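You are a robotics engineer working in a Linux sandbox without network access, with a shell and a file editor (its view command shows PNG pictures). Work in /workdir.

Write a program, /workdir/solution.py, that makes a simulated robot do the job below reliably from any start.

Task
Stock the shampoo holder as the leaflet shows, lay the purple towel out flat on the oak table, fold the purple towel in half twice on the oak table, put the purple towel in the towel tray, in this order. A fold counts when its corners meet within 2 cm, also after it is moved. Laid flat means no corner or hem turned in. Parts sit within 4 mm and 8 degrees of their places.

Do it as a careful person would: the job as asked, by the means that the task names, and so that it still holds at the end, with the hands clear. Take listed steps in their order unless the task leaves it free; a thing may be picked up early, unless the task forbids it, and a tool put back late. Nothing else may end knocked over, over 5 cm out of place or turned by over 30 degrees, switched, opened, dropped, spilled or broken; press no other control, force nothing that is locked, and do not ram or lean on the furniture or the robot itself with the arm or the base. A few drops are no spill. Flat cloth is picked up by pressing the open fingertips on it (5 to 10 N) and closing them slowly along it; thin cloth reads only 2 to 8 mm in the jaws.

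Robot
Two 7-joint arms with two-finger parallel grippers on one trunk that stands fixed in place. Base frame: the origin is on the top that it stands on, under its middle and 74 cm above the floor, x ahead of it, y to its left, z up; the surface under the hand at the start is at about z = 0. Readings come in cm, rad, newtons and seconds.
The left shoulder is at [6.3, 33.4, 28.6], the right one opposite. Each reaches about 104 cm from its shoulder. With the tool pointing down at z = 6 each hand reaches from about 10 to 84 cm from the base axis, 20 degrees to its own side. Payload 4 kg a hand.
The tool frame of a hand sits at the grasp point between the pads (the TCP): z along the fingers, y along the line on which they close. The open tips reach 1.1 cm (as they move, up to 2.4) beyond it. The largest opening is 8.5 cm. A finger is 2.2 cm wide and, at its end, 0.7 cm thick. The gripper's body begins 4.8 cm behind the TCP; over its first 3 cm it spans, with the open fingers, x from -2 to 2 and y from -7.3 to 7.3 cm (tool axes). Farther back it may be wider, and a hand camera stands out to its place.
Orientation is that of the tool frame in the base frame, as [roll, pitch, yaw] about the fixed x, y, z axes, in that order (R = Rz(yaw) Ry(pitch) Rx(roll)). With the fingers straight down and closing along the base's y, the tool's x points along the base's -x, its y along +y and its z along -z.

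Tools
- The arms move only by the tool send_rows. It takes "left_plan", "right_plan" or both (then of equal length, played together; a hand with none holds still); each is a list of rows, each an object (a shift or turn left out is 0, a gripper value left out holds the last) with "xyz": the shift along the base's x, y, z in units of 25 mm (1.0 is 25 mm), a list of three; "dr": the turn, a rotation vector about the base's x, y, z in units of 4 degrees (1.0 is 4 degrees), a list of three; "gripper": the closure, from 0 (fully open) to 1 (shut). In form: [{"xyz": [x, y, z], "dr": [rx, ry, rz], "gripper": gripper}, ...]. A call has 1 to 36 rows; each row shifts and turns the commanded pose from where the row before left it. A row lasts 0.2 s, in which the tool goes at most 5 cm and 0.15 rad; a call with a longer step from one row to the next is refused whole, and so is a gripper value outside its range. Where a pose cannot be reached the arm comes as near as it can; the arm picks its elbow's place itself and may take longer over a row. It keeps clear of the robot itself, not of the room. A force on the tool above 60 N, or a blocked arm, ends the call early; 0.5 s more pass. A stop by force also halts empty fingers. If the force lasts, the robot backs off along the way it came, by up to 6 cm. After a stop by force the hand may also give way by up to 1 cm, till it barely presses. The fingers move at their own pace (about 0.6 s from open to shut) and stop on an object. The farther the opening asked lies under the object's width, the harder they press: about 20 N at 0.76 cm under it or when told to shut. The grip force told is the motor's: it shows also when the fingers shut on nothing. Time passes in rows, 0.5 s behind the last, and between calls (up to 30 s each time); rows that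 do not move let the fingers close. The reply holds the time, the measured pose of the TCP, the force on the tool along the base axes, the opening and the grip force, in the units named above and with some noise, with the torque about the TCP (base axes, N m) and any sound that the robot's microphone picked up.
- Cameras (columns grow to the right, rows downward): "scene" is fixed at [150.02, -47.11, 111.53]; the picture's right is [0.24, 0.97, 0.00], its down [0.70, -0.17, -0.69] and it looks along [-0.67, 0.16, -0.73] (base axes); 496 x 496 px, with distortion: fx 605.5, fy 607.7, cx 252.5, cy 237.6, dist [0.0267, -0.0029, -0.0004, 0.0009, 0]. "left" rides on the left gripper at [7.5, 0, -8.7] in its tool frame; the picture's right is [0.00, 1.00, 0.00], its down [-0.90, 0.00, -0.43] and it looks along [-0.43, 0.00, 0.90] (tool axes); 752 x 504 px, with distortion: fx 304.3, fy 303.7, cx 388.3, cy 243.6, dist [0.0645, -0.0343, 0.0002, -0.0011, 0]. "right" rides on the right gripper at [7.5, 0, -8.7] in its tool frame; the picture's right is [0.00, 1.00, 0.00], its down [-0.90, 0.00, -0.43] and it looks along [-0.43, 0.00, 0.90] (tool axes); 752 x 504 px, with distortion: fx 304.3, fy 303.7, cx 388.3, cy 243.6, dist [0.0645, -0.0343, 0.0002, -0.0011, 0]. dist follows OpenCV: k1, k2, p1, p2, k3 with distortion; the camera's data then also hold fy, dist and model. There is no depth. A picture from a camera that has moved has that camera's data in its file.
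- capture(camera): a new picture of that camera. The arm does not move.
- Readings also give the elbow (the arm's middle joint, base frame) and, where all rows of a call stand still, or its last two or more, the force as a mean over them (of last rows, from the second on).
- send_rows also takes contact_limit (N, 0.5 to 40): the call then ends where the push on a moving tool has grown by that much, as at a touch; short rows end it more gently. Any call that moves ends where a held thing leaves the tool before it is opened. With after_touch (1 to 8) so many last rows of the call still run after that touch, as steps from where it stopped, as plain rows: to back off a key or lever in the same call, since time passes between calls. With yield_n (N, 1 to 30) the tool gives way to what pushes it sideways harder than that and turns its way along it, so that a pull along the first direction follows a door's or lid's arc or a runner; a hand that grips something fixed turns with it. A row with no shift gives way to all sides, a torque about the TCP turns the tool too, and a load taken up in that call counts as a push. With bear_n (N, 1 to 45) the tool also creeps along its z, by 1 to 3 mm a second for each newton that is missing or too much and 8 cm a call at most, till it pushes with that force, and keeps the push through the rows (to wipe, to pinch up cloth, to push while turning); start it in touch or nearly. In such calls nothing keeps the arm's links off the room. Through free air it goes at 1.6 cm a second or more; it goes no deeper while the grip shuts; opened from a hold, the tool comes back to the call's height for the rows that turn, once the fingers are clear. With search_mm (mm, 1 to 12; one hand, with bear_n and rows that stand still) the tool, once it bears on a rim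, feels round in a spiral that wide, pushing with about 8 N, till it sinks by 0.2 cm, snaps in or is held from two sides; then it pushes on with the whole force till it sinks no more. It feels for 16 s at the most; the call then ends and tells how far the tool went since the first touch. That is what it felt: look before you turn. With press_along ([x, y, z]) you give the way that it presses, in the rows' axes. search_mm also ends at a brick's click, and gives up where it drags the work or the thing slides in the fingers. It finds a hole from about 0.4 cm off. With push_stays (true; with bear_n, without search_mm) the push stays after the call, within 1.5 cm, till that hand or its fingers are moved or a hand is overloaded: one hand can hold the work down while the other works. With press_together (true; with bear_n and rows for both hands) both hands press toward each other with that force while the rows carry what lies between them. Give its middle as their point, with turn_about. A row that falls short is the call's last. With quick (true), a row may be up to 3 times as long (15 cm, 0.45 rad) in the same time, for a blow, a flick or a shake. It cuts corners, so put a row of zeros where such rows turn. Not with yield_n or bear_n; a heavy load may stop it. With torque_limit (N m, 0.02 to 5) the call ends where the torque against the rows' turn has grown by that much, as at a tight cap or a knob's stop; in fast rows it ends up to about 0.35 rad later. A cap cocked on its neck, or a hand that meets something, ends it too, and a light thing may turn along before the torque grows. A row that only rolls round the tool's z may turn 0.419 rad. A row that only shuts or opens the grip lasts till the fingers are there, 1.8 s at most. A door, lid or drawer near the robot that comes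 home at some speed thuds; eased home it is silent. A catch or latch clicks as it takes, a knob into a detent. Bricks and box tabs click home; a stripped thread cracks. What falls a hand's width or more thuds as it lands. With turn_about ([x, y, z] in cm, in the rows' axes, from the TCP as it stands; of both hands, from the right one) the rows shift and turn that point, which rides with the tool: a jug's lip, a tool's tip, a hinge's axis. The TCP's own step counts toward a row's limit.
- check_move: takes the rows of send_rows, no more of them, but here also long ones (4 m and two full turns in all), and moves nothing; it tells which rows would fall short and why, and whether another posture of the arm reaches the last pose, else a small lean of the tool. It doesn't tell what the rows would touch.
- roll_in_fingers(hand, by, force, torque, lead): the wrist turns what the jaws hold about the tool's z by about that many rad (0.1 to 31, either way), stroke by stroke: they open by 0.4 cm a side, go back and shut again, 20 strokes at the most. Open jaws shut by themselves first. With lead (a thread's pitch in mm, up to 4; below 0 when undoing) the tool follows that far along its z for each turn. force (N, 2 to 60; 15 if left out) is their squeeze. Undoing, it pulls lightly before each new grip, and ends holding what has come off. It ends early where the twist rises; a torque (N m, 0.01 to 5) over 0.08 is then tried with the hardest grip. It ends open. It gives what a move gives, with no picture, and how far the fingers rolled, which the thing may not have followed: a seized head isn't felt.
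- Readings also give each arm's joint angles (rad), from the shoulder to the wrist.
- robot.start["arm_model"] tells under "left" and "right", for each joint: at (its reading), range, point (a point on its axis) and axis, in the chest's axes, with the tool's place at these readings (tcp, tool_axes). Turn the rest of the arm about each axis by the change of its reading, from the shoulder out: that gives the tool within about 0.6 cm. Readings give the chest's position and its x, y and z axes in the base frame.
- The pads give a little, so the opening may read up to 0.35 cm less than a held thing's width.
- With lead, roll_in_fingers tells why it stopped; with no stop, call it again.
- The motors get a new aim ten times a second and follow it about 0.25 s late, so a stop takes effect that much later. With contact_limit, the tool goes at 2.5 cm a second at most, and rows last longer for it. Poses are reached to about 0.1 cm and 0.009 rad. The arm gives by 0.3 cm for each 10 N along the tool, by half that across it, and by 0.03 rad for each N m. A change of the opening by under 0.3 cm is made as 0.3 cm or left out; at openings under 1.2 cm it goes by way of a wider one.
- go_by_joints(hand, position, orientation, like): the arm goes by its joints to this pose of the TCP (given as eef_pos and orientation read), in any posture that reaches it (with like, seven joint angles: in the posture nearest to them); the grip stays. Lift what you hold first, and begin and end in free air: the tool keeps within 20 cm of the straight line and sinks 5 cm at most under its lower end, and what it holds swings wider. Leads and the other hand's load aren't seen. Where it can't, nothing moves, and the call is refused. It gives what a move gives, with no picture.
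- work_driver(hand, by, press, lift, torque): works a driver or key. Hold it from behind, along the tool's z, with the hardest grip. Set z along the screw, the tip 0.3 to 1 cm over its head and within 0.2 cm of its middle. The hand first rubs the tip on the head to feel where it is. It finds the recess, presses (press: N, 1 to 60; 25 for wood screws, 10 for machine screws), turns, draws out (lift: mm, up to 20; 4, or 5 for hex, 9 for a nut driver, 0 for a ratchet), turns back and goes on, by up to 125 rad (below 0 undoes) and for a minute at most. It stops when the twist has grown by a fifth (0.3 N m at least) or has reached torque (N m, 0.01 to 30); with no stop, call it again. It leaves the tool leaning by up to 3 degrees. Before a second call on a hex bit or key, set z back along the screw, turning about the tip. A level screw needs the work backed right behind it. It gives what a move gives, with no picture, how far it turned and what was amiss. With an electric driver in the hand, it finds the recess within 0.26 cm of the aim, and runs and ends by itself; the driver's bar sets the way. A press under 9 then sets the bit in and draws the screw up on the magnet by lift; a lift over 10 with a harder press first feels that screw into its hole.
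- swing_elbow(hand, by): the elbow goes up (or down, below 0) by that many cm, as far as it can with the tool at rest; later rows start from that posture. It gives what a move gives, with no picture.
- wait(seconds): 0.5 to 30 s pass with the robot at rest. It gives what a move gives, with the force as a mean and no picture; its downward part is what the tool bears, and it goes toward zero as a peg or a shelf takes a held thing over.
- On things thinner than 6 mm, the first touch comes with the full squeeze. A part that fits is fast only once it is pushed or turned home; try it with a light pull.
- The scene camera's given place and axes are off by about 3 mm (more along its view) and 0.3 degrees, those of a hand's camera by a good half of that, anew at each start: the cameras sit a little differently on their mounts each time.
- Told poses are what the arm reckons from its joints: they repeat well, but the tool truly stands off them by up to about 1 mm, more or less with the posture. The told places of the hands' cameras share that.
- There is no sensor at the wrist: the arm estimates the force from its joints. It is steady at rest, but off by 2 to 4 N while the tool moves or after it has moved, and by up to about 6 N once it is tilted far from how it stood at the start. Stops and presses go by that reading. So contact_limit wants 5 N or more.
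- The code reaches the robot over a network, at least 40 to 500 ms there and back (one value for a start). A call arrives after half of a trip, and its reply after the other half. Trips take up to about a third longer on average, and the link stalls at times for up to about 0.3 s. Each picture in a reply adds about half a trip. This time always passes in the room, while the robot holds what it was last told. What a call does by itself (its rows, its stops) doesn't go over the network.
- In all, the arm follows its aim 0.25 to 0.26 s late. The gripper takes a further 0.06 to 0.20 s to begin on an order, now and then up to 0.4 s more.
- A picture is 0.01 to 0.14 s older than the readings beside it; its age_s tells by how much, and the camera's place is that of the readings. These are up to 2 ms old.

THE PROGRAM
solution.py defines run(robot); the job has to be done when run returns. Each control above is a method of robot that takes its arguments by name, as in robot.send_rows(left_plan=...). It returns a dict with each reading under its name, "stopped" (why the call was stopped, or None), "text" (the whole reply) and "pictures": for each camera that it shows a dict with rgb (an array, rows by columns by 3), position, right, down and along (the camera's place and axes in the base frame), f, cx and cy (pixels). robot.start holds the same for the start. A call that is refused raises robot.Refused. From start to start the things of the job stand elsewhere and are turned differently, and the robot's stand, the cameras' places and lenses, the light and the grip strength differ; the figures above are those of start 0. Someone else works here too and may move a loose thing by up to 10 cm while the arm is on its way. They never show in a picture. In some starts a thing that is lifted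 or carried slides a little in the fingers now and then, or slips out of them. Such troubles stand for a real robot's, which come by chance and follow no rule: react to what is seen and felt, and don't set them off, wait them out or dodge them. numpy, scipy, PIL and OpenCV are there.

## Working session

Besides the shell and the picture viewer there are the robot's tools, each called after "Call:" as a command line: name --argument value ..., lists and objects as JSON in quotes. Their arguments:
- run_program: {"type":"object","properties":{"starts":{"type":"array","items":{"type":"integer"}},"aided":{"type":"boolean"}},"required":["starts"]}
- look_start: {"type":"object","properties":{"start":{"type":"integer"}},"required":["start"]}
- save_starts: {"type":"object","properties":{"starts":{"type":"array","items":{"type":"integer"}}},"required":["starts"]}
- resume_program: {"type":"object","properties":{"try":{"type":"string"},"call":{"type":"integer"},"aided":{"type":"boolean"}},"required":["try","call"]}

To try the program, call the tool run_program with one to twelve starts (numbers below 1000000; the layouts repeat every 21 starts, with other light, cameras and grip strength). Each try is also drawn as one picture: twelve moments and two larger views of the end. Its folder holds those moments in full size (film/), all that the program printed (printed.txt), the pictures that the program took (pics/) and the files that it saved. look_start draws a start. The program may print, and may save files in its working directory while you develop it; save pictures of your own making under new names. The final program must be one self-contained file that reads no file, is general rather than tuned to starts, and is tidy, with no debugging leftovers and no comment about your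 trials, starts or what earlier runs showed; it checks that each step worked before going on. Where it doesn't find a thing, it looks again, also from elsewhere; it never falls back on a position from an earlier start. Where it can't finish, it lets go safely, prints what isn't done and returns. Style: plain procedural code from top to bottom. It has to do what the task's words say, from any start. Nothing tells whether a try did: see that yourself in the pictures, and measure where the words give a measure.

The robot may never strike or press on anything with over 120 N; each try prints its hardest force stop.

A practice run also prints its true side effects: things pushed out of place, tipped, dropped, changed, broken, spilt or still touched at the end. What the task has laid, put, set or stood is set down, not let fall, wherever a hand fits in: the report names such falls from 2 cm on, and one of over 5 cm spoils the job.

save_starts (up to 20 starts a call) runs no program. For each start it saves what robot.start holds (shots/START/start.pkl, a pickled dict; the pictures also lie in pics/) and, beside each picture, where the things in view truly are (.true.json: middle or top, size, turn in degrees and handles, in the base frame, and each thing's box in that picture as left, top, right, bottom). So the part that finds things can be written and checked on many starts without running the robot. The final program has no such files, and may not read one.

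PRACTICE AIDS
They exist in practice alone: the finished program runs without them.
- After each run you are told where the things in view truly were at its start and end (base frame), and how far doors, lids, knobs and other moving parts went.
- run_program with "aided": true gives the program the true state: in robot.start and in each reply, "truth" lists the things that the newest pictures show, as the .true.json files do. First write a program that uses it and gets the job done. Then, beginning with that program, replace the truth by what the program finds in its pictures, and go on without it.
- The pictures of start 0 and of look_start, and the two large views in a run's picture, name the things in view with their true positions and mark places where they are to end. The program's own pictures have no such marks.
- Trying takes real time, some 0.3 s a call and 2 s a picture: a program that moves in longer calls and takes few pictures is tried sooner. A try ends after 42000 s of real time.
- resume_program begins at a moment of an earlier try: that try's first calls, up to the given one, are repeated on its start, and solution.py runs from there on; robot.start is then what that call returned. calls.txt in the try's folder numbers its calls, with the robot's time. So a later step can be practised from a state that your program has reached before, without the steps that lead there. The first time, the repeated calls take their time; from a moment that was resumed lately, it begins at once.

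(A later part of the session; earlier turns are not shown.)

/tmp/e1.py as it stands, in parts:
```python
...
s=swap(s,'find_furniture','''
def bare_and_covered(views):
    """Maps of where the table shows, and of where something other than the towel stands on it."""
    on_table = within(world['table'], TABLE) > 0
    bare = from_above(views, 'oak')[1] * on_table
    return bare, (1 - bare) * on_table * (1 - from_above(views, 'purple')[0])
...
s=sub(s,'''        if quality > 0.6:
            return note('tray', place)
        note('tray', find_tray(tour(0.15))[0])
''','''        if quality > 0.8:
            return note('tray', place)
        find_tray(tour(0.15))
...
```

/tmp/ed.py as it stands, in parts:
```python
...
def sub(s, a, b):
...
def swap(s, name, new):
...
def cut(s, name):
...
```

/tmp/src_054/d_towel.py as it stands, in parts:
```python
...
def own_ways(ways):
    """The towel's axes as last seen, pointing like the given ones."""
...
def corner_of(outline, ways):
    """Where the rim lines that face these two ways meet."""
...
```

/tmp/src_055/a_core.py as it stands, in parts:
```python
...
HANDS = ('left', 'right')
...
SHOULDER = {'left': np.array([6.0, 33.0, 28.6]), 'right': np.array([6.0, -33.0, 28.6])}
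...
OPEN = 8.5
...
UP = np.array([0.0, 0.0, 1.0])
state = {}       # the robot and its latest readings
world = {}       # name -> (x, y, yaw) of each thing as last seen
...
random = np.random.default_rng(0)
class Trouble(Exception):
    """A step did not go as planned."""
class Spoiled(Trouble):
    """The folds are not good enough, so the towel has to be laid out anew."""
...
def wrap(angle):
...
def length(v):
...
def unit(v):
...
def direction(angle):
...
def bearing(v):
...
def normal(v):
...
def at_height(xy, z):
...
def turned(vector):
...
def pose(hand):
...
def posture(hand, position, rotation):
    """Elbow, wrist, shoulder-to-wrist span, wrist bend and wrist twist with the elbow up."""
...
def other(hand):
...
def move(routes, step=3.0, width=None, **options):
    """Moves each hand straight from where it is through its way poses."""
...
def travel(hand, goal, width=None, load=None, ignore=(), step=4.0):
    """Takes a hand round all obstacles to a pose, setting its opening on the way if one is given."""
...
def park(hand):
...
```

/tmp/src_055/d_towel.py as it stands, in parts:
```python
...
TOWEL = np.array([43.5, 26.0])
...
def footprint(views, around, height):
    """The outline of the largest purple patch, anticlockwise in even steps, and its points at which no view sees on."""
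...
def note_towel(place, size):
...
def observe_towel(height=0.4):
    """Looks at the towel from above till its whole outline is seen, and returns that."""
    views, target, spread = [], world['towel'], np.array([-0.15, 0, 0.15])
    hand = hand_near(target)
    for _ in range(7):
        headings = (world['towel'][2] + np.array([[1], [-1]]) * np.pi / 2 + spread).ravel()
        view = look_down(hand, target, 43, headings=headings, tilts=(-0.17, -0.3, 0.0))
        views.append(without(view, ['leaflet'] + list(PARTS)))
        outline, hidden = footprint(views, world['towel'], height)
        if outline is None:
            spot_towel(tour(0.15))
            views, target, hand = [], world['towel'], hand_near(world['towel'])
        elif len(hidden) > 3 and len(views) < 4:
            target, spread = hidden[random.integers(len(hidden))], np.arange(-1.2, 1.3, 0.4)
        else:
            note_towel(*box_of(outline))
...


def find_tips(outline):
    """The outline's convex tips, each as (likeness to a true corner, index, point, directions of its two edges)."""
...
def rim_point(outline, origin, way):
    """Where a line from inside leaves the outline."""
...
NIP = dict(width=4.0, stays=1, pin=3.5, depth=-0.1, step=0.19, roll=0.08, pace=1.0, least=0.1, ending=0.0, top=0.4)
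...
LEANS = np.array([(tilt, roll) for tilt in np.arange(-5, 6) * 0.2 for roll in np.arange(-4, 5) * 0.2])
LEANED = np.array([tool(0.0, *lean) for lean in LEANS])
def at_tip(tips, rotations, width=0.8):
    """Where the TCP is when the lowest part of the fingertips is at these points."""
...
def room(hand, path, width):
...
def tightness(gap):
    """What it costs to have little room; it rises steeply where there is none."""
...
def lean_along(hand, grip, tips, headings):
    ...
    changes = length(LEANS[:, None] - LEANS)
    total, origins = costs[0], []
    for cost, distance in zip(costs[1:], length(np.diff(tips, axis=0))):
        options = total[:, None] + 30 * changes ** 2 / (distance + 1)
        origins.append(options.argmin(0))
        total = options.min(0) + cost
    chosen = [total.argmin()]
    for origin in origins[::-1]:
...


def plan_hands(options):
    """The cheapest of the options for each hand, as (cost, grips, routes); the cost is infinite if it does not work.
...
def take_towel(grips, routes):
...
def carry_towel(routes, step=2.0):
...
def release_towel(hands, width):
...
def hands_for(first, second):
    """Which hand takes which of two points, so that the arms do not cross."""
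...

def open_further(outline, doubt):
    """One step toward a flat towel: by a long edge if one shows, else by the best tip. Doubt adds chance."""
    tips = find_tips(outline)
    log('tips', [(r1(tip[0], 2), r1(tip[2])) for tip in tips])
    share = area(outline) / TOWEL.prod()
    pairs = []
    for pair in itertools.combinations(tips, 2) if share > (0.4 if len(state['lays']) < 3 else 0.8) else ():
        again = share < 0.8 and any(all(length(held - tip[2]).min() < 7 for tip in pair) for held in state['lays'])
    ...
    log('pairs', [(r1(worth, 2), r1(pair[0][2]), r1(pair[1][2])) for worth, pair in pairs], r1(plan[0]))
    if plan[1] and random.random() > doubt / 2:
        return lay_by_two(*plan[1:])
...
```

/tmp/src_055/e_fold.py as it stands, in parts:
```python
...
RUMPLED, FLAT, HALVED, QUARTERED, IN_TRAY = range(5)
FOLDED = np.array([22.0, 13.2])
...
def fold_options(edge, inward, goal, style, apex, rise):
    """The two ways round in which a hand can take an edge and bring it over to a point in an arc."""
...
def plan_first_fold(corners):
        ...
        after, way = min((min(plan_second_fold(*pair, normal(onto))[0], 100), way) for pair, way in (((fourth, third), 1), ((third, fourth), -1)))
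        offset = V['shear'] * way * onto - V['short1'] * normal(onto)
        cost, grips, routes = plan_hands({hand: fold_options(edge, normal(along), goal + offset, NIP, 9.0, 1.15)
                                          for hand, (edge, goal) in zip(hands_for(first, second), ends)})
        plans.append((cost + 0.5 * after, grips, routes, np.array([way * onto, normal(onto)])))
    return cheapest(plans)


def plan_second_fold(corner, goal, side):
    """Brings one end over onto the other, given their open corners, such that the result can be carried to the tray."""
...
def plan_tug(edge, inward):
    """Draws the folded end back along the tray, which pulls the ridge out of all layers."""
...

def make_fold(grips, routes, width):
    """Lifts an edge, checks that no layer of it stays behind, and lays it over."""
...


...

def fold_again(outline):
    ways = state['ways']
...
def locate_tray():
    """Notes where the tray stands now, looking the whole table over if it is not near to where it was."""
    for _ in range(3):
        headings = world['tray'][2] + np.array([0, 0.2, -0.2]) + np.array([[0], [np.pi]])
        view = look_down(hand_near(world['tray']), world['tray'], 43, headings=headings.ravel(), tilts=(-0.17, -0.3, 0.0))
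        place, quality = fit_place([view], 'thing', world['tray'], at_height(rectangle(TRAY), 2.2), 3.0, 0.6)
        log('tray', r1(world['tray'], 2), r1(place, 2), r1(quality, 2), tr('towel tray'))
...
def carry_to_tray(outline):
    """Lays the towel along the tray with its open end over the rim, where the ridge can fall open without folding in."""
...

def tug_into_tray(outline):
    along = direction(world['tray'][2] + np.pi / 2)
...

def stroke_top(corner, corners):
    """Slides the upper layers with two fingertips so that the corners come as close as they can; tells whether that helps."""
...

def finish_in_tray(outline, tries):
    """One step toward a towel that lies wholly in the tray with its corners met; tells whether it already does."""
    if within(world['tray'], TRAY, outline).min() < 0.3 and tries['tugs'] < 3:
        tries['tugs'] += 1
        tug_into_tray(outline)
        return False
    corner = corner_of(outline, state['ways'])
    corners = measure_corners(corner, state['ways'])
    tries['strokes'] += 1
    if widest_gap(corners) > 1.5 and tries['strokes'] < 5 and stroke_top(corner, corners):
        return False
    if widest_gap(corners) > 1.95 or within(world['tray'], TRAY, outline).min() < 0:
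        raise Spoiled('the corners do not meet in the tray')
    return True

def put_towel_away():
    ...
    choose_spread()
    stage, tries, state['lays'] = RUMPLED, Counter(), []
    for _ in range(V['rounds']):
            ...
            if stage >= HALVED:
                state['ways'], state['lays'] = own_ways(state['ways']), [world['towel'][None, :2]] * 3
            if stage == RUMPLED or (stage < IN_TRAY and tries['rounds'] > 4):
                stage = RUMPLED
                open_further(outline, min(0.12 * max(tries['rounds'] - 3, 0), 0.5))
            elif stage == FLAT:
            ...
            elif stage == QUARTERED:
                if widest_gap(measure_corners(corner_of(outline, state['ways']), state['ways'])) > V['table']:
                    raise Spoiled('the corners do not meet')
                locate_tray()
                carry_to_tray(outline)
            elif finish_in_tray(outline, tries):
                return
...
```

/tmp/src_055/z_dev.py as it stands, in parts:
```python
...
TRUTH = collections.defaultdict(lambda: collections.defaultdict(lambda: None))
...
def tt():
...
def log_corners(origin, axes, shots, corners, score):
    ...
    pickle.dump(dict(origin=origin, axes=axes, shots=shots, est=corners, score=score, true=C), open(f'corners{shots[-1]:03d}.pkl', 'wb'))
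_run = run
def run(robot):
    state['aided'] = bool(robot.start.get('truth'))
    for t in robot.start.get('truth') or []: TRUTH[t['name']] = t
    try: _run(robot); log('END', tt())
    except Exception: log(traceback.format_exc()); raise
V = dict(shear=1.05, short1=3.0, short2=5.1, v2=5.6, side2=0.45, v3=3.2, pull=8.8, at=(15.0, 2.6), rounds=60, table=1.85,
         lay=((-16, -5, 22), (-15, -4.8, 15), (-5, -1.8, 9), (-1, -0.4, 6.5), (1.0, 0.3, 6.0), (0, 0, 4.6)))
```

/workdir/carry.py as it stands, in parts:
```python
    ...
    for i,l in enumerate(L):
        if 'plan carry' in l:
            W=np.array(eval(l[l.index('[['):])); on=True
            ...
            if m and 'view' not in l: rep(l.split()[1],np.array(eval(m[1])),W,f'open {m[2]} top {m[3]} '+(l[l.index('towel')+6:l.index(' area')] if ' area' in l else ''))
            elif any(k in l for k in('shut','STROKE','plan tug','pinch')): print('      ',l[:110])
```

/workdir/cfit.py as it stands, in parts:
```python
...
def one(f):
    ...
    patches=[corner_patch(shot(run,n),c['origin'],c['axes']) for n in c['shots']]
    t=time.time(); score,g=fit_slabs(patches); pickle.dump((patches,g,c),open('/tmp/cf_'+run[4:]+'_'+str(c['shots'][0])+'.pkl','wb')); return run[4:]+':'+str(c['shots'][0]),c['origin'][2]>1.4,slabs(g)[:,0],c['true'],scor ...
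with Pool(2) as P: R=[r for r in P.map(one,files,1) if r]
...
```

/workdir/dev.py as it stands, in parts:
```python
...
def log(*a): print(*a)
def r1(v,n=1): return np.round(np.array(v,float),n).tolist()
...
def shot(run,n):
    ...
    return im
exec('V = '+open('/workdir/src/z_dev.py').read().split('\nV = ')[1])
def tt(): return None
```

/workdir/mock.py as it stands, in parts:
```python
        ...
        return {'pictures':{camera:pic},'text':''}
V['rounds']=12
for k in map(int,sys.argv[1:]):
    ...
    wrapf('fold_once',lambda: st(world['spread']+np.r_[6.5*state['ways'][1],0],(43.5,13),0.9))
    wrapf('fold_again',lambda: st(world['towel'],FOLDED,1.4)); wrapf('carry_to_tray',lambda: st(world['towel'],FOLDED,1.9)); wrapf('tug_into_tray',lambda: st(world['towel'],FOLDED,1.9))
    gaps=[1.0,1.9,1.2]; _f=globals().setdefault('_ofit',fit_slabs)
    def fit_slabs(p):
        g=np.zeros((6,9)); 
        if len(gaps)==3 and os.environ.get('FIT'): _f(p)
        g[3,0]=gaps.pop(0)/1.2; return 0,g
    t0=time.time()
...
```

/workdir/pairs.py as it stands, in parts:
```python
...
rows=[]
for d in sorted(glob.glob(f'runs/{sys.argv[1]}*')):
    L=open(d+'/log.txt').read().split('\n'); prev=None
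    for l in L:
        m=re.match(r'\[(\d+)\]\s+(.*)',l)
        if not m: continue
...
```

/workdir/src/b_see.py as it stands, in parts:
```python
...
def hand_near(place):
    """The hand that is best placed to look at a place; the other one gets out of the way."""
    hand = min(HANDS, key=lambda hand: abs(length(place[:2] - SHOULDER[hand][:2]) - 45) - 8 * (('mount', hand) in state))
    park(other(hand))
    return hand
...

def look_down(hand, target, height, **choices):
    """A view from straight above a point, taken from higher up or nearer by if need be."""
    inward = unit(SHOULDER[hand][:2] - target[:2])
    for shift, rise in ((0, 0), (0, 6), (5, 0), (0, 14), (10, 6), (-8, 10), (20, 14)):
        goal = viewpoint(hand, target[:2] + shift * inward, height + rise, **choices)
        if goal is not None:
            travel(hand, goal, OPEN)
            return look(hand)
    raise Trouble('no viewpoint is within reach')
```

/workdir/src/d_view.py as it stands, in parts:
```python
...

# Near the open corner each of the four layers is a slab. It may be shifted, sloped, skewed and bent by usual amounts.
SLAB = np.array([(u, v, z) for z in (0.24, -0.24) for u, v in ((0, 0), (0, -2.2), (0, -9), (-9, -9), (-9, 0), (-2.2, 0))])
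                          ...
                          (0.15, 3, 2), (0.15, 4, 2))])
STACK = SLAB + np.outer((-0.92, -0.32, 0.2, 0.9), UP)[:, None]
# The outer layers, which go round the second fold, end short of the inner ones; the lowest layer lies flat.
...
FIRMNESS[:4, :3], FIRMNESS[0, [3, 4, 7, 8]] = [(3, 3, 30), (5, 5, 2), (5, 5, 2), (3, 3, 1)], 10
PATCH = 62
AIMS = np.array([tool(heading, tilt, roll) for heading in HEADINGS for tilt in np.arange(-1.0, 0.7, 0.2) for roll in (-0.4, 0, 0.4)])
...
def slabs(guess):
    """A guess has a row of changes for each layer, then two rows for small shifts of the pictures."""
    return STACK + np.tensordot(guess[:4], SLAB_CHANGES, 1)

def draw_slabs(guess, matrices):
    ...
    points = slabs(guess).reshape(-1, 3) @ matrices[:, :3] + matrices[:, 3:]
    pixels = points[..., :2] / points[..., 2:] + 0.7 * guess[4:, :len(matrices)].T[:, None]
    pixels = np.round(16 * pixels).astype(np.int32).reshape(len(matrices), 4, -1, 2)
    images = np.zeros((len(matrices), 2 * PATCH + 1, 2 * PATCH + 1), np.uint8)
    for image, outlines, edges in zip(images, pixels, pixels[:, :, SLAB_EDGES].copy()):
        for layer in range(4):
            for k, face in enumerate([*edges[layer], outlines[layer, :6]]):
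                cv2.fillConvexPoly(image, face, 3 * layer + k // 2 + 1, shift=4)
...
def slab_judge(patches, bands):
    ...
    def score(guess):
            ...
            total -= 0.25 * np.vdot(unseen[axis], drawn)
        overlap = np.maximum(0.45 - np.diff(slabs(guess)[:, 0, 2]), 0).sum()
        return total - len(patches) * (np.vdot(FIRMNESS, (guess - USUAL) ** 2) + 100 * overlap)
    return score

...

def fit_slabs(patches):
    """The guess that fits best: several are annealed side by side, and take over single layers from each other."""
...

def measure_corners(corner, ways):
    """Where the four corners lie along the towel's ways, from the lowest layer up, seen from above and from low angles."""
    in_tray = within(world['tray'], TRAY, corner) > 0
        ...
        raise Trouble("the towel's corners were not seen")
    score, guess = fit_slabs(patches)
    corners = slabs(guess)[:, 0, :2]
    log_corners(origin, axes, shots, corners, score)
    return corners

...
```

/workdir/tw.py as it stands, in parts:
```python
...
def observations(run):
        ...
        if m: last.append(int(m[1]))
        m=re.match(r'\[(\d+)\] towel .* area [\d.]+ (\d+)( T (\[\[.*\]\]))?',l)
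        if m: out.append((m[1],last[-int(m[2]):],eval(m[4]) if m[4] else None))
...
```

```bash
cd /workdir && cat > trayp.py <<'EOF'
exec(open('dev.py').read())
import re,ast
for d in sorted(glob.glob(f'runs/{sys.argv[1]}*')):
    last=None; tray=None
    for l in open(d+'/log.txt'):
        m=re.match(r'\[(\d+)\]\s+(.*)',l)
        if not m: continue
        t,b=m.groups()
        if b.startswith('shot'): last=int(b.split()[1])
        if b.startswith('plan carry'): ways=np.array(ast.literal_eval(b[b.index('[['):]))
        if b.startswith('towel '): n=int(re.search(r'area [\d.]+ (\d+)',b).group(1)); views=list(range(last-n+1,last+1))
        if b.startswith(('plan tug','STROKE')): print('      ',b[:40])
        if b.startswith('STAGE 4'):
            vs=[shot(d[5:],k) for k in views]; o,_=footprint(vs,world['towel'],1.9); q=(o-world['tray'][:2])@unit(ways).T
            lo,hi=q[:,0].min(),q[:,0].max(); side=lambda u:(lambda s:(s[:,1].min(),s[:,1].max()))(q[abs(q[:,0]-u)<1])
            print(d[14:],t,'u %.1f %.1f'%(lo,hi),'folded end v %.1f %.1f'%side(lo+3),'open end v %.1f %.1f'%side(hi-3),'hand',np.cross(ways[0],ways[1]).round(),'tray',r1(world['tray']))
EOF
python3 trayp.py 055 2>&1 | grep -v Warn | head -60
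```

```text
  print(d[14:],t,'u %.1f %.1f'%(lo,hi),'folded end v %.1f %.1f'%side(lo+3),'open end v %.1f %.1f'%side(hi-3),'hand',np.cross(ways[0],ways[1]).round(),'tray',r1(world['tray']))
147 1292 u 1.0 21.9 folded end v -5.8 7.7 open end v -7.7 5.8 hand -1.0 tray [15.9, 16.6, 2.4]
       plan tug 4.4
147 1322 u -10.7 12.7 folded end v -5.9 7.5 open end v -9.1 5.2 hand -1.0 tray [15.9, 16.6, 2.4]
       STROKE [0.0, 0.8] [1.65, 1.28]
147 1386 u -10.7 12.7 folded end v -5.9 7.5 open end v -8.7 5.3 hand -1.0 tray [15.9, 16.6, 2.4]
148 1061 u 0.8 21.3 folded end v -5.1 9.0 open end v -7.5 6.3 hand -1.0 tray [67.9, 45.4, 1.6]
       plan tug 5.7
148 1088 u -10.9 11.4 folded end v -4.7 9.2 open end v -6.5 7.0 hand -1.0 tray [67.9, 45.4, 1.6]
       STROKE [-0.5, 0.8] [1.66, 1.43]
148 1134 u -10.9 11.3 folded end v -4.7 9.3 open end v -5.9 7.4 hand -1.0 tray [67.9, 45.4, 1.6]
       STROKE [-0.1, 0.1] [1.66, 1.62]
149 1337 u 1.0 22.3 folded end v -8.0 5.4 open end v -7.6 5.8 hand 1.0 tray [67.9, 55.5, 1.6]
       plan tug 7.3
149 1358 u -10.5 11.5 folded end v -8.3 4.9 open end v -10.6 3.1 hand 1.0 tray [67.9, 55.5, 1.6]
       plan tug inf
149 1364 u -10.6 11.4 folded end v -8.2 5.0 open end v -10.4 3.1 hand 1.0 tray [67.9, 55.5, 1.6]
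       plan tug inf
149 1369 u -10.5 11.5 folded end v -8.2 5.0 open end v -10.4 3.1 hand 1.0 tray [67.9, 55.5, 1.6]
150 623 u 1.6 22.7 folded end v -7.9 5.6 open end v -7.1 6.0 hand -1.0 tray [15.9, 16.7, 2.4]
       plan tug 4.6
150 650 u -11.1 11.9 folded end v -7.8 5.8 open end v -5.5 8.2 hand -1.0 tray [15.9, 16.7, 2.4]
       STROKE [2.0, 0.7] [2.24, 1.19]
150 695 u -10.8 12.7 folded end v -7.9 5.8 open end v -5.2 9.0 hand -1.0 tray [15.9, 16.7, 2.4]
       STROKE [1.4, -0.3] [2.05, 1.35]
150 740 u -10.6 13.6 folded end v -8.0 5.6 open end v -5.2 8.9 hand -1.0 tray [15.9, 16.7, 2.4]
       STROKE [0.5, -0.1] [1.8, 1.57]
150 782 u -10.6 13.5 folded end v -7.9 5.7 open end v -5.2 9.2 hand -1.0 tray [15.9, 16.7, 2.4]
       STROKE [1.5, -0.3] [2.39, 1.67]
150 825 u -9.8 14.3 folded end v -8.0 5.9 open end v -5.1 9.2 hand -1.0 tray [15.9, 16.7, 2.4]
       plan tug 5.9
150 864 u -12.0 11.6 folded end v -8.1 5.5 open end v -5.4 9.2 hand -1.0 tray [15.9, 16.7, 2.4]
151 614 u 1.2 22.1 folded end v -7.5 6.0 open end v -7.1 6.2 hand -1.0 tray [15.8, 16.4, 2.4]
       plan tug 4.8
151 646 u -10.5 12.3 folded end v -7.2 6.0 open end v -9.3 4.3 hand -1.0 tray [15.8, 16.4, 2.4]
163 694 u 1.1 22.2 folded end v -7.6 6.0 open end v -7.6 5.8 hand -1.0 tray [16.0, 16.8, 2.4]
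       plan tug 4.6
163 728 u -10.5 12.3 folded end v -7.8 5.4 open end v -9.7 3.9 hand -1.0 tray [16.0, 16.8, 2.4]
       plan tug 9.8
163 774 u -11.1 11.3 folded end v -7.8 5.2 open end v -9.9 3.8 hand -1.0 tray [16.0, 16.8, 2.4]
       plan tug 14.2
163 817 u -11.1 10.8 folded end v -8.1 4.9 open end v -10.0 3.8 hand -1.0 tray [16.0, 16.8, 2.4]
       STROKE [0.2, 0.0] [1.97, 1.86]
163 1339 u 1.1 22.0 folded end v -7.3 6.2 open end v -7.3 6.2 hand -1.0 tray [16.0, 16.8, 2.4]
       plan tug 4.6
163 1372 u -11.2 11.5 folded end v -7.4 5.6 open end v -10.0 3.8 hand -1.0 tray [16.0, 16.8, 2.4]
       plan tug 17.9
163 1414 u -11.4 11.1 folded end v -7.5 5.7 open end v -10.1 3.9 hand -1.0 tray [16.0, 16.8, 2.4]
       plan tug 16.0
```

```bash
cd /workdir && python3 - <<'EOF'
exec(open('/tmp/ed.py').read())
# ---- corner fit, for two or four layers
s=open('/workdir/src/d_view.py').read()
i=s.index("STACK = SLAB"); j=s.index("PATCH = 62")
s=s[:i]+'''# For two and for four layers, from the lowest up: the usual shift of each in those amounts, and how firmly it is expected.
# The outer layers, which go round the second fold, end short of the inner ones; the lowest layer lies nearly flat.
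USUAL = {2: [(1.0, 0.3, -2.4), (0.0, 0.5, 1.0)], 4: [(0.2, 0.15, -2.6), (0.95, 0.1, -0.9), (0.95, 0.25, 0.6), (0.1, 0.1, 2.6)]}
FIRMNESS = {2: [(1, 1, 2, 2, 2, 0.3, 0.3, 2, 2), (1, 1, 0.3, 0.2, 0.2, 0.3, 0.3, 0.2, 0.2)],
            4: [(1, 1, 5, 10, 10, 0.3, 0.3, 10, 10)] + [(1.5, 1.5, 1, 1, 1, 0.3, 0.3, 1, 1)] * 2 + [(0.7, 0.7, 1, 1, 1, 0.3, 0.3, 1, 1)]}
'''+s[j:]
s=sub(s,"# Near the open corner each of the four layers is a slab.","# Near an open corner each layer is a slab.")
s=sub(s,"return STACK + np.tensordot(guess[:4], SLAB_CHANGES, 1)","return SLAB + np.tensordot(guess[:-2], SLAB_CHANGES, 1)")
s=sub(s,"0.7 * guess[4:, :len(matrices)]","0.7 * guess[-2:, :len(matrices)]")
s=sub(s,"reshape(len(matrices), 4, -1, 2)","reshape(len(matrices), -1, len(SLAB), 2)")
s=sub(s,"        for layer in range(4):\n","        for layer in range(len(outlines)):\n")
s=sub(s,"""        overlap = np.maximum(0.45 - np.diff(slabs(guess)[:, 0, 2]), 0).sum()
        return total - len(patches) * (np.vdot(FIRMNESS, (guess - USUAL) ** 2) + 100 * overlap)
""","""        return total / len(patches)
""")
s=swap(s,'anneal','''
def oddness(guess):
    """What a guess loses by being unusual, and by layers that pass through each other."""
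    layers = len(guess) - 2
    changes = guess[:-2] - np.pad(USUAL[layers], ((0, 0), (0, 6)))
    overlap = np.maximum(0.45 - np.diff(slabs(guess)[:, 0, 2]), 0).sum()
    return np.vdot(FIRMNESS[layers], changes ** 2) + (guess[-2:] ** 2).sum() + 100 * overlap


def anneal(guess, judge, heat, stride, steps=300):
    best, (rows, count) = judge(guess) - oddness(guess), guess.shape
    for step in range(steps):
        trial, (turn, row) = guess.copy(), divmod(step, rows - 1)
        trial[row + (row == rows - 2) * (turn % 2)] += (random.normal(0, stride, count) * np.exp(random.uniform(-3, 0))
                                                        * (random.random(count) < 0.35))
        value = judge(trial) - oddness(trial)
        if value > best - heat * (1 - step / steps) * random.exponential():
            guess, best = trial, value
    return best, guess
''')
s=swap(s,'fit_slabs','''
def fit_slabs(patches, layers):
    """The guess that fits best, and how much its least seen layer adds to the score.

    Several guesses are annealed side by side, and take over single layers from each other."""
    loose, close = slab_judge(patches, (3, 7)), slab_judge(patches, (1, 3))
    pool = []
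    for _ in range(12):
        guess = np.pad(USUAL[layers] + random.normal(0, 0.6, (layers, 3)) * (1, 1, 0), ((0, 2), (0, 6)))
        pool.append(anneal(anneal(guess, loose, 0.6, 1.5)[1], close, 0.3, 1.0))
    for turn in range(18 * layers):
        index, layer = random.integers(len(pool)), turn % layers
        guess, trials = pool[index][1], []
        for source, row in [pair for _, donor in pool for pair in enumerate(donor[:-2])]:
            if length(row[:2] - guess[layer, :2]) > 0.25:
                trials.append(guess.copy())
                trials[-1][layer] = row if source == layer else np.r_[row[:2], guess[layer, 2], row[3:]]
        guess = max(trials, key=lambda trial: loose(trial) - oddness(trial) + random.normal(0, 1.6), default=guess)
        pool[index] = max(pool[index], anneal(guess, close, 0.3, 1.0), key=lambda fit: fit[0])
        pool.sort(key=lambda fit: -fit[0])
        if turn % 24 == 23:
            pool[-4:] = pool[:4]
    guess = max((anneal(guess, close, 0.1, 0.4, 600) for _, guess in pool[:3]), key=lambda fit: fit[0])[1]
    withdrawn = guess - 5 * np.eye(layers + 2)[:layers, :, None] * (np.arange(len(SLAB_CHANGES)) < 2)
    return guess, close(guess) - max(map(close, withdrawn))
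''')
s=sub(s,'''def measure_corners(corner, ways):
    """Where the four corners lie along''','''def measure_corners(corner, ways, layers):
    """Where the layers' corners lie along''')
s=sub(s,'''    score, guess = fit_slabs(patches)
    corners = slabs(guess)[:, 0, :2]
    log_corners(origin, axes, shots, corners, score)
''','''    guess, support = fit_slabs(patches, layers)
    corners = slabs(guess)[:, 0, :2]
    corners = log_corners(origin, axes, shots, corners, support)
    if support < 11 and layers == 4:
        raise Spoiled('not all corners are to be seen')
''')
open('/workdir/src/d_view.py','w').write(s)

# ---- planning and looking
s=open('/workdir/src/d_towel.py').read()
s=sub(s,'''    total, origins = costs[0], []
    for cost, distance in zip(costs[1:], length(np.diff(tips, axis=0))):
        options = total[:, None] + 30 * changes ** 2 / (distance + 1)
        origins.append(options.argmin(0))
        total = options.min(0) + cost
''','''    _, wrists, _, _, twists = posture(hand, positions, rotations)
    spins, turns = bearing(wrists - SHOULDER[hand]) + twists, abs(wrap(np.diff(np.r_[heading, headings])))
    total, origins = costs[0], []
    for k, distance in enumerate(length(np.diff(tips, axis=0))):
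        long_way_round = (abs(spins[k + 1] - spins[k, :, None]) > np.pi) & (turns[k] < 1.5)
        options = total[:, None] + 30 * changes ** 2 / (distance + 1) + 50 * long_way_round
        origins.append(options.argmin(0))
        total = options.min(0) + costs[k + 1]
''')
s=sub(s,'''    if plan[1] and random.random() > doubt / 2:''','''    if plan[1] and random.random() > doubt - 0.2:''')
s=sub(s,'''            target, spread = hidden[random.integers(len(hidden))], np.arange(-1.2, 1.3, 0.4)
''','''            target, spread = hidden[random.integers(len(hidden))], np.arange(-1.2, 1.3, 0.4)
''')
open('/workdir/src/d_towel.py','w').write(s)
s=open('/workdir/src/b_see.py').read()
s=swap(s,'look_down','''
def look_down(hand, target, height, **choices):
    """A view from straight above a point; if need be from higher up or nearer by, facing any way, or by the other hand."""
    for hand, choices in ((hand, choices), (hand, {}), (other(hand), {})):
        inward = unit(SHOULDER[hand][:2] - target[:2])
        for shift, rise in ((0, 0), (0, 6), (5, 0), (0, 14), (10, 6), (-8, 10), (20, 14)):
            goal = viewpoint(hand, target[:2] + shift * inward, height + rise, **choices)
            if goal is not None:
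                travel(hand, goal, OPEN)
                return look(hand)
    raise Trouble('no viewpoint is within reach')
''')
open('/workdir/src/b_see.py','w').write(s)
EOF
grep -n "look_down" src/*.py; grep -B6 -A3 "no viewpoint" runs/055_start155/log.txt | cut -c1-170 | head -50
```

```text
src/b_see.py:387:def look_down(hand, target, height, **choices):
src/c_stock.py:20:        view = look_down(hand, before, 29)
src/c_stock.py:24:            views = [look_down(hand, before[:2] + 12 * direction(angle), 38) for angle in np.arange(3) * 2.1 + random.random()]
src/c_stock.py:41:        view = look_down(hand, world['holder'], 29, headings=headings, tilts=(tilt, -0.25, -0.5 - tilt))
src/c_stock.py:98:        views = tour(0.15) if wide else [look_down(hand_near(frames[name][0]), frames[name][0], 36)]
src/c_stock.py:102:            views = [look_down(hand, place + 11 * direction(angle), 28) for angle in np.arange(4) * np.pi / 2 + random.random()]
src/c_stock.py:116:        view = look_down(hand, origin, origin[2] + PARTS[name]['sections'][-1][2] + 17)
src/d_towel.py:60:        view = look_down(hand, target, 43, headings=headings, tilts=(-0.17, -0.3, 0.0))
src/e_fold.py:117:        view = look_down(hand_near(world['tray']), world['tray'], 43, headings=headings.ravel(), tilts=(-0.17, -0.3, 0.0))
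[478]    shut True -0.1 0.65 [1.1, -0.5, -1.5]
[482]    hang [[-0.2, 0.1, 0.0], [0.2, -0.6, -0.4]] T [[38.4, 39.4, 0.4], [51.1, 54.1, 6.4], [47.6, 41.1, 18.1], [46.2, 20.8, 29.1]] open 0.18 top 31.3 gaps 01:19.4 32:20
[485]    > 244 stopped in row 9 (right hand): the force on the tool changed by as much as was asked; the commanded pose now lies on the row's line, as far along as the to
[485]    taut False 30.8 [[0.7, -2.9, 1.2], [-0.2, 3.7, 0.2]] T [[40.9, 38.4, 0.3], [49.9, 58.7, 6.5], [47.5, 39.7, 20.9], [46.0, 19.2, 28.9]] open 0.15 top 31.4 gaps 01:
[490]    laid [0.45, 0.6] T [[40.9, 38.5, 0.3], [36.0, 60.2, 0.4], [29.9, 40.4, 1.1], [20.3, 18.6, 0.5]] open 0.6 top 2.9
[500]    shot 65 right call 251
[500] TROUBLE no viewpoint is within reach
[506]    elbow [-2.1, 15.8, 2.0] [0.1, 6.8, 0.4] 2.1
[515]    shot 66 right call 257
[515] TROUBLE no viewpoint is within reach
[528]    shot 67 right call 262
[532]    shot 68 right call 264
[532] towel [25.76, 42.89, 0.38] [39.46, 26.58] area 0.657 2 T [[41.0, 38.5, 0.3], [36.0, 60.2, 0.4], [30.5, 40.6, 1.2], [12.8, 23.2, 1.9]] open 0.65 top 3.4
--
[726]    left behind 0.0 1.0 0.4 T [[43.5, 13.8, 0.8], [24.2, 13.9, 7.1], [23.5, 57.4, 7.3], [42.2, 57.4, 1.4]] open 0.78 top 8.7
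[726]    shot 84 right call 353
[726]    left behind 0.0 1.0 0.45 T [[43.5, 13.8, 0.8], [24.2, 13.9, 7.1], [23.5, 57.4, 7.3], [42.2, 57.4, 1.4]] open 0.78 top 8.7
[731]    laid [0.45, 0.45] T [[42.5, 14.2, 0.6], [40.5, 14.8, 1.4], [39.3, 58.8, 1.4], [42.8, 57.4, 1.4]] open 0.5 top 3.0 gaps 01:2.1 32:3.8 03:43.2 12:44.0 02:44.7 13:4
[739]    shot 85 right call 360
[742]    shot 86 right call 362
[742] TROUBLE no viewpoint is within reach
[756]    shot 87 right call 367
[759]    shot 88 right call 369
[759] TROUBLE no viewpoint is within reach
[772]    elbow [13.6, -12.6, 4.1] [5.3, -2.9, 0.5] 1.9
[777]    elbow [9.2, -4.5, 3.2] [3.8, -0.9, 0.4] 2.4
[777]    shot 89 right call 376
[777] TROUBLE no viewpoint is within reach
[785]    elbow [-9.9, 21.7, 4.2] [-1.0, 7.6, 0.4] 2.6
[787]    contorted right
[799]    elbow [11.6, -8.2, 2.6] [5.2, -2.6, 0.4] 1.8
[803]    elbow [8.5, -3.9, 2.7] [4.2, -1.1, 0.5] 2.2
[803]    shot 90 right call 385
[803] TROUBLE no viewpoint is within reach
[811]    elbow [-9.9, 25.2, 5.7] [-0.2, 8.1, 0.5] 2.7
[813]    contorted right
[826]    elbow [14.7, -13.2, 5.1] [4.9, -2.4, 0.4] 2.3
[830]    elbow [8.7, -4.0, 2.8] [3.6, -0.8, 0.3] 2.3
[830]    shot 91 right call 394
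[830] TROUBLE no viewpoint is within reach
[838]    elbow [-8.5, 24.4, 5.2] [0.0, 7.2, 0.4] 2.7
[840]    contorted right
[852]    elbow [14.8, -15.2, 5.5] [5.4, -2.9, 0.5] 2.1
--
[1127]    elbow [-6.5, -10.0, 2.2] [-3.3, -5.6, 0.7] 1.7
[1127]    shot 110 left call 514
[1127] pinch left [28.0, 15.5] [-0.33, 0.94] tilt -0.2 shift -0.6 1.0
[1135]    shut True -0.1 0.47 [-1.8, 1.7, 3.5]
[1148]    laid [0.4] T [[43.1, 49.0, 0.4], [36.4, 41.7, 0.2], [28.9, 13.8, 0.1], [30.4, 13.6, 3.4]] open 0.41 top 4.5 gaps 01:9.9 32:1.5 03:37.6 12:28.9 02:38.0 13:28.7
[1164]    shot 111 right call 525
```

```bash
cd /workdir && python3 - <<'EOF'
exec(open('/tmp/ed.py').read())
s=open('/workdir/src/b_see.py').read()
s=swap(s,'look_down','''
def look_down(hand, target, height, **choices):
    """A view from straight above a point, taken from higher up or nearer by if need be."""
    inward = unit(SHOULDER[hand][:2] - target[:2])
    for shift, rise in ((0, 0), (0, 6), (5, 0), (0, 14), (10, 6), (-8, 10), (20, 14)):
        goal = viewpoint(hand, target[:2] + shift * inward, height + rise, **choices)
        if goal is not None:
            travel(hand, goal, OPEN)
            return look(hand)
    raise Trouble('no viewpoint is within reach')


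def look_over(target, across):
    """A view from high above a point, with the picture's short side along a given direction if that can be reached."""
    hand, headings = hand_near(target), across + np.array([0, 0.15, -0.15]) + np.array([[0], [np.pi]])
    for choices in (dict(headings=headings.ravel(), tilts=(-0.17, -0.3, 0.0)), {}):
        with suppress(Trouble):
            return look_down(hand, target, 43, **choices)
    park(hand)
    return look_down(other(hand), target, 43)
''')
s=sub(s,"""    hand = min(HANDS, key=lambda hand: abs(length(place[:2] - SHOULDER[hand][:2]) - 45) - 8 * (('mount', hand) in state))
""","""    away = {hand: length(place[:2] - SHOULDER[hand][:2]) for hand in HANDS}
    hand = min(HANDS, key=lambda hand: abs(away[hand] - 45) + 2 * max(away[hand] - 68, 0) - 8 * (('mount', hand) in state))
""")
open('/workdir/src/b_see.py','w').write(s)

s=open('/workdir/src/d_towel.py').read()
s=sub(s,'''    views, target, spread = [], world['towel'], np.array([-0.15, 0, 0.15])
    hand = hand_near(target)
    for _ in range(7):
        headings = (world['towel'][2] + np.array([[1], [-1]]) * np.pi / 2 + spread).ravel()
        view = look_down(hand, target, 43, headings=headings, tilts=(-0.17, -0.3, 0.0))
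        views.append(without(view, ['leaflet'] + list(PARTS)))
''','''    views, target = [], world['towel']
    for _ in range(7):
        views.append(without(look_over(target, world['towel'][2] + np.pi / 2), ['leaflet'] + list(PARTS)))
''')
s=sub(s,"views, target, hand = [], world['towel'], hand_near(world['towel'])","views, target = [], world['towel']")
s=sub(s,"target, spread = hidden[random.integers(len(hidden))], np.arange(-1.2, 1.3, 0.4)","target = hidden[random.integers(len(hidden))]")
s=sub(s,'''def open_further(outline, doubt):
    """One step toward a flat towel: by a long edge if one shows, else by the best tip. Doubt adds chance."""
    tips = find_tips(outline)
''','''def open_further(outline):
    """One step toward a flat towel: by a long edge if one shows, else by the best tip.

    The longer its area has stayed the same, the more the choice is left to chance."""
    tips = find_tips(outline)
''')
s=sub(s,'''    pairs = []
    for pair in itertools.combinations''','''    state['shares'] = [before for before in state['shares'] if abs(before - share) < 0.07] + [share]
    doubt, pairs = min(0.1 * (len(state['shares']) - 1), 0.5), []
    for pair in itertools.combinations''')
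open('/workdir/src/d_towel.py','w').write(s)

s=open('/workdir/src/e_fold.py').read()
s=sub(s,'''        offset = V['shear'] * way * onto - V['short1'] * normal(onto)
        cost, grips, routes = plan_hands({hand: fold_options(edge, normal(along), goal + offset, NIP, 9.0, 1.15)
                                          for hand, (edge, goal) in zip(hands_for(first, second), ends)})
''','''        offsets = [V['shear'] * way * onto - (V['short1'] - V['skew'] * way * end) * normal(onto) for end in (-1, 1)]
        cost, grips, routes = plan_hands({hand: fold_options(edge, normal(along), goal + offset, NIP, 9.0, 1.15)
                                          for hand, (edge, goal), offset in zip(hands_for(first, second), ends, offsets)})
''')
s=sub(s,'''        headings = world['tray'][2] + np.array([0, 0.2, -0.2]) + np.array([[0], [np.pi]])
        view = look_down(hand_near(world['tray']), world['tray'], 43, headings=headings.ravel(), tilts=(-0.17, -0.3, 0.0))
''','''        view = look_over(world['tray'], world['tray'][2])
''')
s=swap(s,'fold_again','''
def fold_again(outline, tries):
    """Evens the first fold's corners at the end that is to be brought over, then makes the second fold."""
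    ways = state['ways']
    back = ways * [[-1], [1]]
    corner = corner_of(outline, back)
    corners = measure_corners(corner, back, 2)
    over = corners[1, 1] - corners[0, 1] - 0.2
    if abs(over) > 0.7 and tries['rounds'] < 3:
        return stroke(corner, back, np.array([0.0, -np.clip(over / V['follow2'], -3, 3)]), V['z2'])
    if widest_gap(corners) > 2.2:
        raise Spoiled('the corners of the first fold do not meet')
    cost, grips, routes = plan_second_fold(corner, corner_of(outline, ways), ways[1])
    log('plan F2', r1(cost))
    make_fold(grips, routes, 6.5)
    note_towel(world['towel'] + np.r_[TOWEL[0] / 4 * ways[0], 0], FOLDED)
''')
s,_=cut(s,'touch')
s,_=cut(s,'stroke_top')
s=sub(s,'def make_fold(','''def stroke(corner, ways, shift, height):
    """Slides the upper layers near a corner by a shift along its ways, with two fingertips and the hand as upright as it can be."""
    width, start = 5.0, corner - (6.0, 6.0) @ ways
    tips = np.array([at_height(start + share * shift @ ways, z) for share, z in ((0, 8), (0, height), (1, height), (1, 8))])
    rotations = (turned((bearing(ways[1]) + np.array([[1], [-1]]) * np.pi / 2) * UP)[:, None] @ LEANED).reshape(-1, 3, 3)
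    positions = at_tip(tips[:, None], rotations, width)
    leaning = np.tile(length(LEANS) + 30 * LEANS[:, 1] ** 2, 2)
    gaps = np.array([room(hand, (positions, rotations), width).min(0) for hand in HANDS])
    side, best = np.unravel_index(np.argmin(0.3 * tightness(gaps) + leaning), gaps.shape)
    hand, poses = HANDS[side], [(position, rotations[best]) for position in positions[:, best]]
    log('STROKE', r1(shift), height, hand, r1(LEANS[best % len(LEANS)]), r1(gaps[side, best]), r1(ways, 3), tt())
    if gaps[side, best] < -0.3:
        raise Trouble('the towel cannot be reached where it lies')
    park(other(hand))
    travel(hand, poses[0], width)
    if not move({hand: poses[1:]}, 0.6):
        move({hand: [(pose(hand)[0] + 5 * UP, poses[0][1])]})
        raise Trouble('the hand met something')
    log('   stroked', tt())


def corners_meet(outline, tries, good, fair):
    """Whether the four corners meet well enough; if a stroke brings them closer, it is made and they have to be seen anew."""
    corner = corner_of(outline, state['ways'])
    corners = measure_corners(corner, state['ways'], 4)
    shifts = np.stack(np.meshgrid(np.arange(-3, 1.25, 0.1), np.arange(-2.5, 2.55, 0.1)), -1).reshape(-1, 2)
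    gaps = widest_gap(corners + shifts[:, None] * np.array(V['follow4'])[:, None])
    best = np.argmin(gaps + 0.08 * length(shifts))
    if good < widest_gap(corners) and gaps[best] < min(widest_gap(corners) - 0.15, fair) and tries['strokes'] < 3:
        tries['strokes'] += 1
        stroke(corner, state['ways'], shifts[best], V['z4'] + 0.45 * (within(world['tray'], TRAY, corner) > 0))
        return False
    if widest_gap(corners) > fair:
        raise Spoiled('the corners do not meet')
    return True


def make_fold(''')
s=swap(s,'tug_into_tray','''
def tug_into_tray(outline, along):
    cost, grips, routes = plan_tug(rim_point(outline, world['towel'][:2], -along), along)
    log('plan tug', r1(cost))
    take_towel(grips, routes)
    carry_towel({hand: poses[1:] for hand, poses in routes.items()}, 0.8)
    release_towel(list(grips), 6.0)
    note_towel(np.r_[world['tray'][:2], bearing(along)], FOLDED)
''')
s=swap(s,'finish_in_tray','''
def finish_in_tray(outline, tries):
    """One step toward a towel that lies in the tray with its corners met; tells whether it already does."""
    along = direction(world['tray'][2] + np.pi / 2)
    along *= np.sign(along @ state['ways'][0])
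    if ((outline - world['tray'][:2]) @ along).max() > TRAY[1] / 2 - 0.8 and tries['rounds'] < 4:
        tug_into_tray(outline, along)
        return False
    if tries['strokes'] == 0:
        locate_tray()
    if within(world['tray'], TRAY, outline).min() < -0.6 or tries['rounds'] > 8:
        raise Spoiled('the towel does not lie in the tray')
    return corners_meet(outline, tries, 1.45, V['final'])
''')
s=sub(s,"stage, tries, state['lays'] = RUMPLED, Counter(), []","stage, tries, state['lays'], state['shares'] = RUMPLED, Counter(), [], []")
s=sub(s,"state['ways'], state['lays'] = own_ways(state['ways']), [world['towel'][None, :2]] * 3","state.update(ways=own_ways(state['ways']), lays=[world['towel'][None, :2]] * 3, shares=[])")
s=sub(s,"open_further(outline, min(0.12 * max(tries['rounds'] - 3, 0), 0.5))","open_further(outline)")
s=sub(s,"                fold_again(outline)","                fold_again(outline, tries)")
s=sub(s,'''                if widest_gap(measure_corners(corner_of(outline, state['ways']), state['ways'])) > V['table']:
                    raise Spoiled('the corners do not meet')
                locate_tray()
                carry_to_tray(outline)
''','''                if corners_meet(outline, tries, V['table'], V['table']):
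                    locate_tray()
                    carry_to_tray(outline)
''')
s=sub(s,"tries['rounds'] > 4):","tries['rounds'] > 5):")
open('/workdir/src/e_fold.py','w').write(s)

s=open('/workdir/src/z_dev.py').read()
s=swap(s.replace('\n_run = run','\n\n\n_run = run'),'log_corners','''
def log_corners(origin, axes, shots, corners, support):
    f = lambda x: ' '.join(f'{a:5.1f}' for a in x)
    s = f'EST {widest_gap(corners):.2f} u {f(corners[:, 0])} v {f(corners[:, 1])} support {support:.0f} shots {shots}'
    C = None
    if state.get('aided'):
        tt(); C = (np.array(TRUTH['purple towel']['own_corners']) - origin) @ axes.T
        C = C[np.argsort(length(C[:, :2]))[:len(corners)]]; C = C[np.argsort(C[:, 2])]
        s += f'\\n      TRU {widest_gap(C[:, :2]):.2f} u {f(C[:, 0])} v {f(C[:, 1])} z {f(C[:, 2] + origin[2])}'
    log('CORNERS', 'half' if len(corners) == 2 else 'tray' if origin[2] > 1.4 else 'table', '\\n     ', s)
    pickle.dump(dict(origin=origin, axes=axes, shots=shots, est=corners, score=support, true=C), open(f'corners{shots[-1]:03d}.pkl', 'wb'))
    return C[:, :2] if C is not None and len(corners) == 2 and V.get('cheat') else corners
''')
i=s.index('V = dict(')
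s=s[:i]+'''V = dict(shear=1.1, short1=2.9, skew=0.25, short2=5.1, v2=5.6, side2=0.4, v3=3.2, pull=9.2, at=(15.0, 3.1), rounds=120, table=1.8, final=1.75,
         follow2=0.6, z2=0.7, follow4=(0, 0.3, 0.6, 0.65), z4=1.65,
         lay=((-16, -5, 22), (-15, -4.8, 15), (-5, -1.8, 9), (-1, -0.4, 6.5), (1.0, 0.3, 6.0), (0, 0, 4.6)))
'''
open('/workdir/src/z_dev.py','w').write(s)
s=open('/workdir/cfit.py').read()
s=s.replace("fit_slabs(patches); pickle","fit_slabs(patches,len(c['true']))[::-1]; pickle")
open('/workdir/cfit.py','w').write(s)
s=open('/workdir/mock.py').read()
s=s.replace('''    def fit_slabs(p):
        g=np.zeros((6,9)); 
        if len(gaps)==3 and os.environ.get('FIT'): _f(p)
        g[3,0]=gaps.pop(0)/1.2; return 0,g''','''    def fit_slabs(p,n):
        g=np.zeros((n+2,9)); 
        if os.environ.get('FIT'): _f(p,n)
        g[n-1,1]=gaps.pop(0)/1.2; return g,50''').replace("gaps=[1.0,1.9,1.2]","gaps=[1.5,0.3,1.9,1.0,1.6,1.2]").replace("V['rounds']=12","V['rounds']=14")
s=s.replace("wrapf('fold_again',lambda: st(world['towel'],FOLDED,1.4))","wrapf('fold_again',lambda: len(gaps)==4 and st(world['towel'],FOLDED,1.4))")
open('/workdir/mock.py','w').write(s)
EOF
python3 mock.py 13 2>&1 | grep -v -E "shot|view|elbow" | cut -c1-170 | head -70
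```

```text
[537] spread [0.16, 30.93, 40.7, 1.59]
[538]    > 1 
[538] towel [68.16, 45.5, 0.01] [20.07, 14.99] area 0.262 1 None
[538] sizes [[19.95, 19.9], [14.85, 14.85]] 0.986 tray 2.5
[538] STAGE 0
[538] tips [(0.94, [78.2, 38.2]), (0.98, [78.1, 53.0]), (0.97, [58.1, 52.8]), (0.98, [58.3, 38.0])]
[538] pairs [] inf
[538] drag -37.1
[540]    > 3 
[540] pinch left [58.3, 39.8] [1.0, 0.0] tilt -0.0 shift -0.05 1.0
[541]    > 5 
[544]    > 6 
[547]    > 7 
[547]    shut True -0.1 1.8 [0.7, 0.1, -0.2]
[555]    > 8 
[562]    > 9 
[562]    laid [1.8] None
[564]    > 10 
[566]    > 11 
[566] towel [30.94, 40.69, 1.59] [39.95, 16.97] area 0.593 1 None
[566] sizes [[39.76, 39.77], [16.8, 16.8]] 0.989 tray -31.37
[566] STAGE 0
[566] tips [(0.98, [39.6, 20.9]), (0.91, [39.0, 60.8]), (0.98, [22.2, 60.5]), (0.96, [22.8, 20.7])]
[566] pairs [(1.37, [22.2, 60.5], [22.8, 20.7]), (1.3, [39.6, 20.9], [39.0, 60.8]), (1.11, [39.6, 20.9], [22.2, 60.5]), (1.02, [39.0, 60.8], [22.8, 20.7])] -31.4
[570]    > 13 
[570] pinch left [22.2, 58.7] [1.0, -0.0] tilt -0.2 shift -0.15 1.0
[571]    > 15 
[573]    > 16 
[576]    > 17 
[576]    shut True -0.1 1.8 [0.7, 0.1, -0.2]
[580]    > 18 
[583]    > 19 
[584]    > 20 
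[585] pinch right [22.8, 22.5] [1.0, 0.0] tilt -0.0 shift -0.1 1.0
[585]    > 22 
[588]    > 23 
[591]    > 24 
[591]    shut True -0.1 1.8 [-0.7, 1.1, 0.7]
[595]    > 25 
[595]    hang [[0.7, 0.1, -0.2], [-0.7, 1.1, 0.7]] None
[598]    > 26 
[598]    taut True 41.5 [[0.7, 0.1, -0.2], [-0.7, 1.1, 0.7]] None
[603]    > 27 
[603]    laid [1.8, 1.8] None
[605]    > 28 
[609]    > 29 
[612]    > 30 
[615]    > 31 
[615] towel [30.94, 40.73, 1.59] [43.49, 25.98] area 0.99 1 None
[615] sizes [[43.44, 43.35], [25.81, 25.81]] 0.991 tray -35.92
[615] flat? [[43.36, 25.88], [43.33, 25.92]] -0.15 [0.96, 0.95, 0.93, 0.91]
[615] STAGE 1
[615] flat? [[43.36, 25.88], [43.33, 25.92]] -0.15 [0.96, 0.95, 0.93, 0.91]
[615] plan F1 6.1
[618]    > 33 
[619] pinch left [17.7, 60.3] [1.0, 0.02] tilt -0.2 shift -0.1 1.0
[620]    > 35 
[622]    > 36 
[625]    > 37 
[625]    shut True -0.1 1.8 [0.7, 0.1, -0.2]
[628]    > 38 
[632]    > 39 
[633]    > 40 
[633] pinch right [18.3, 20.6] [1.0, 0.02] tilt -0.0 shift -0.05 1.0
[634]    > 42 
[637]    > 43 
[640]    > 44 
[640]    shut True -0.1 1.8 [-0.7, 1.1, 0.7]
[641]    > 45 
[641]    left behind 0.0 1.0 1.8 None
```

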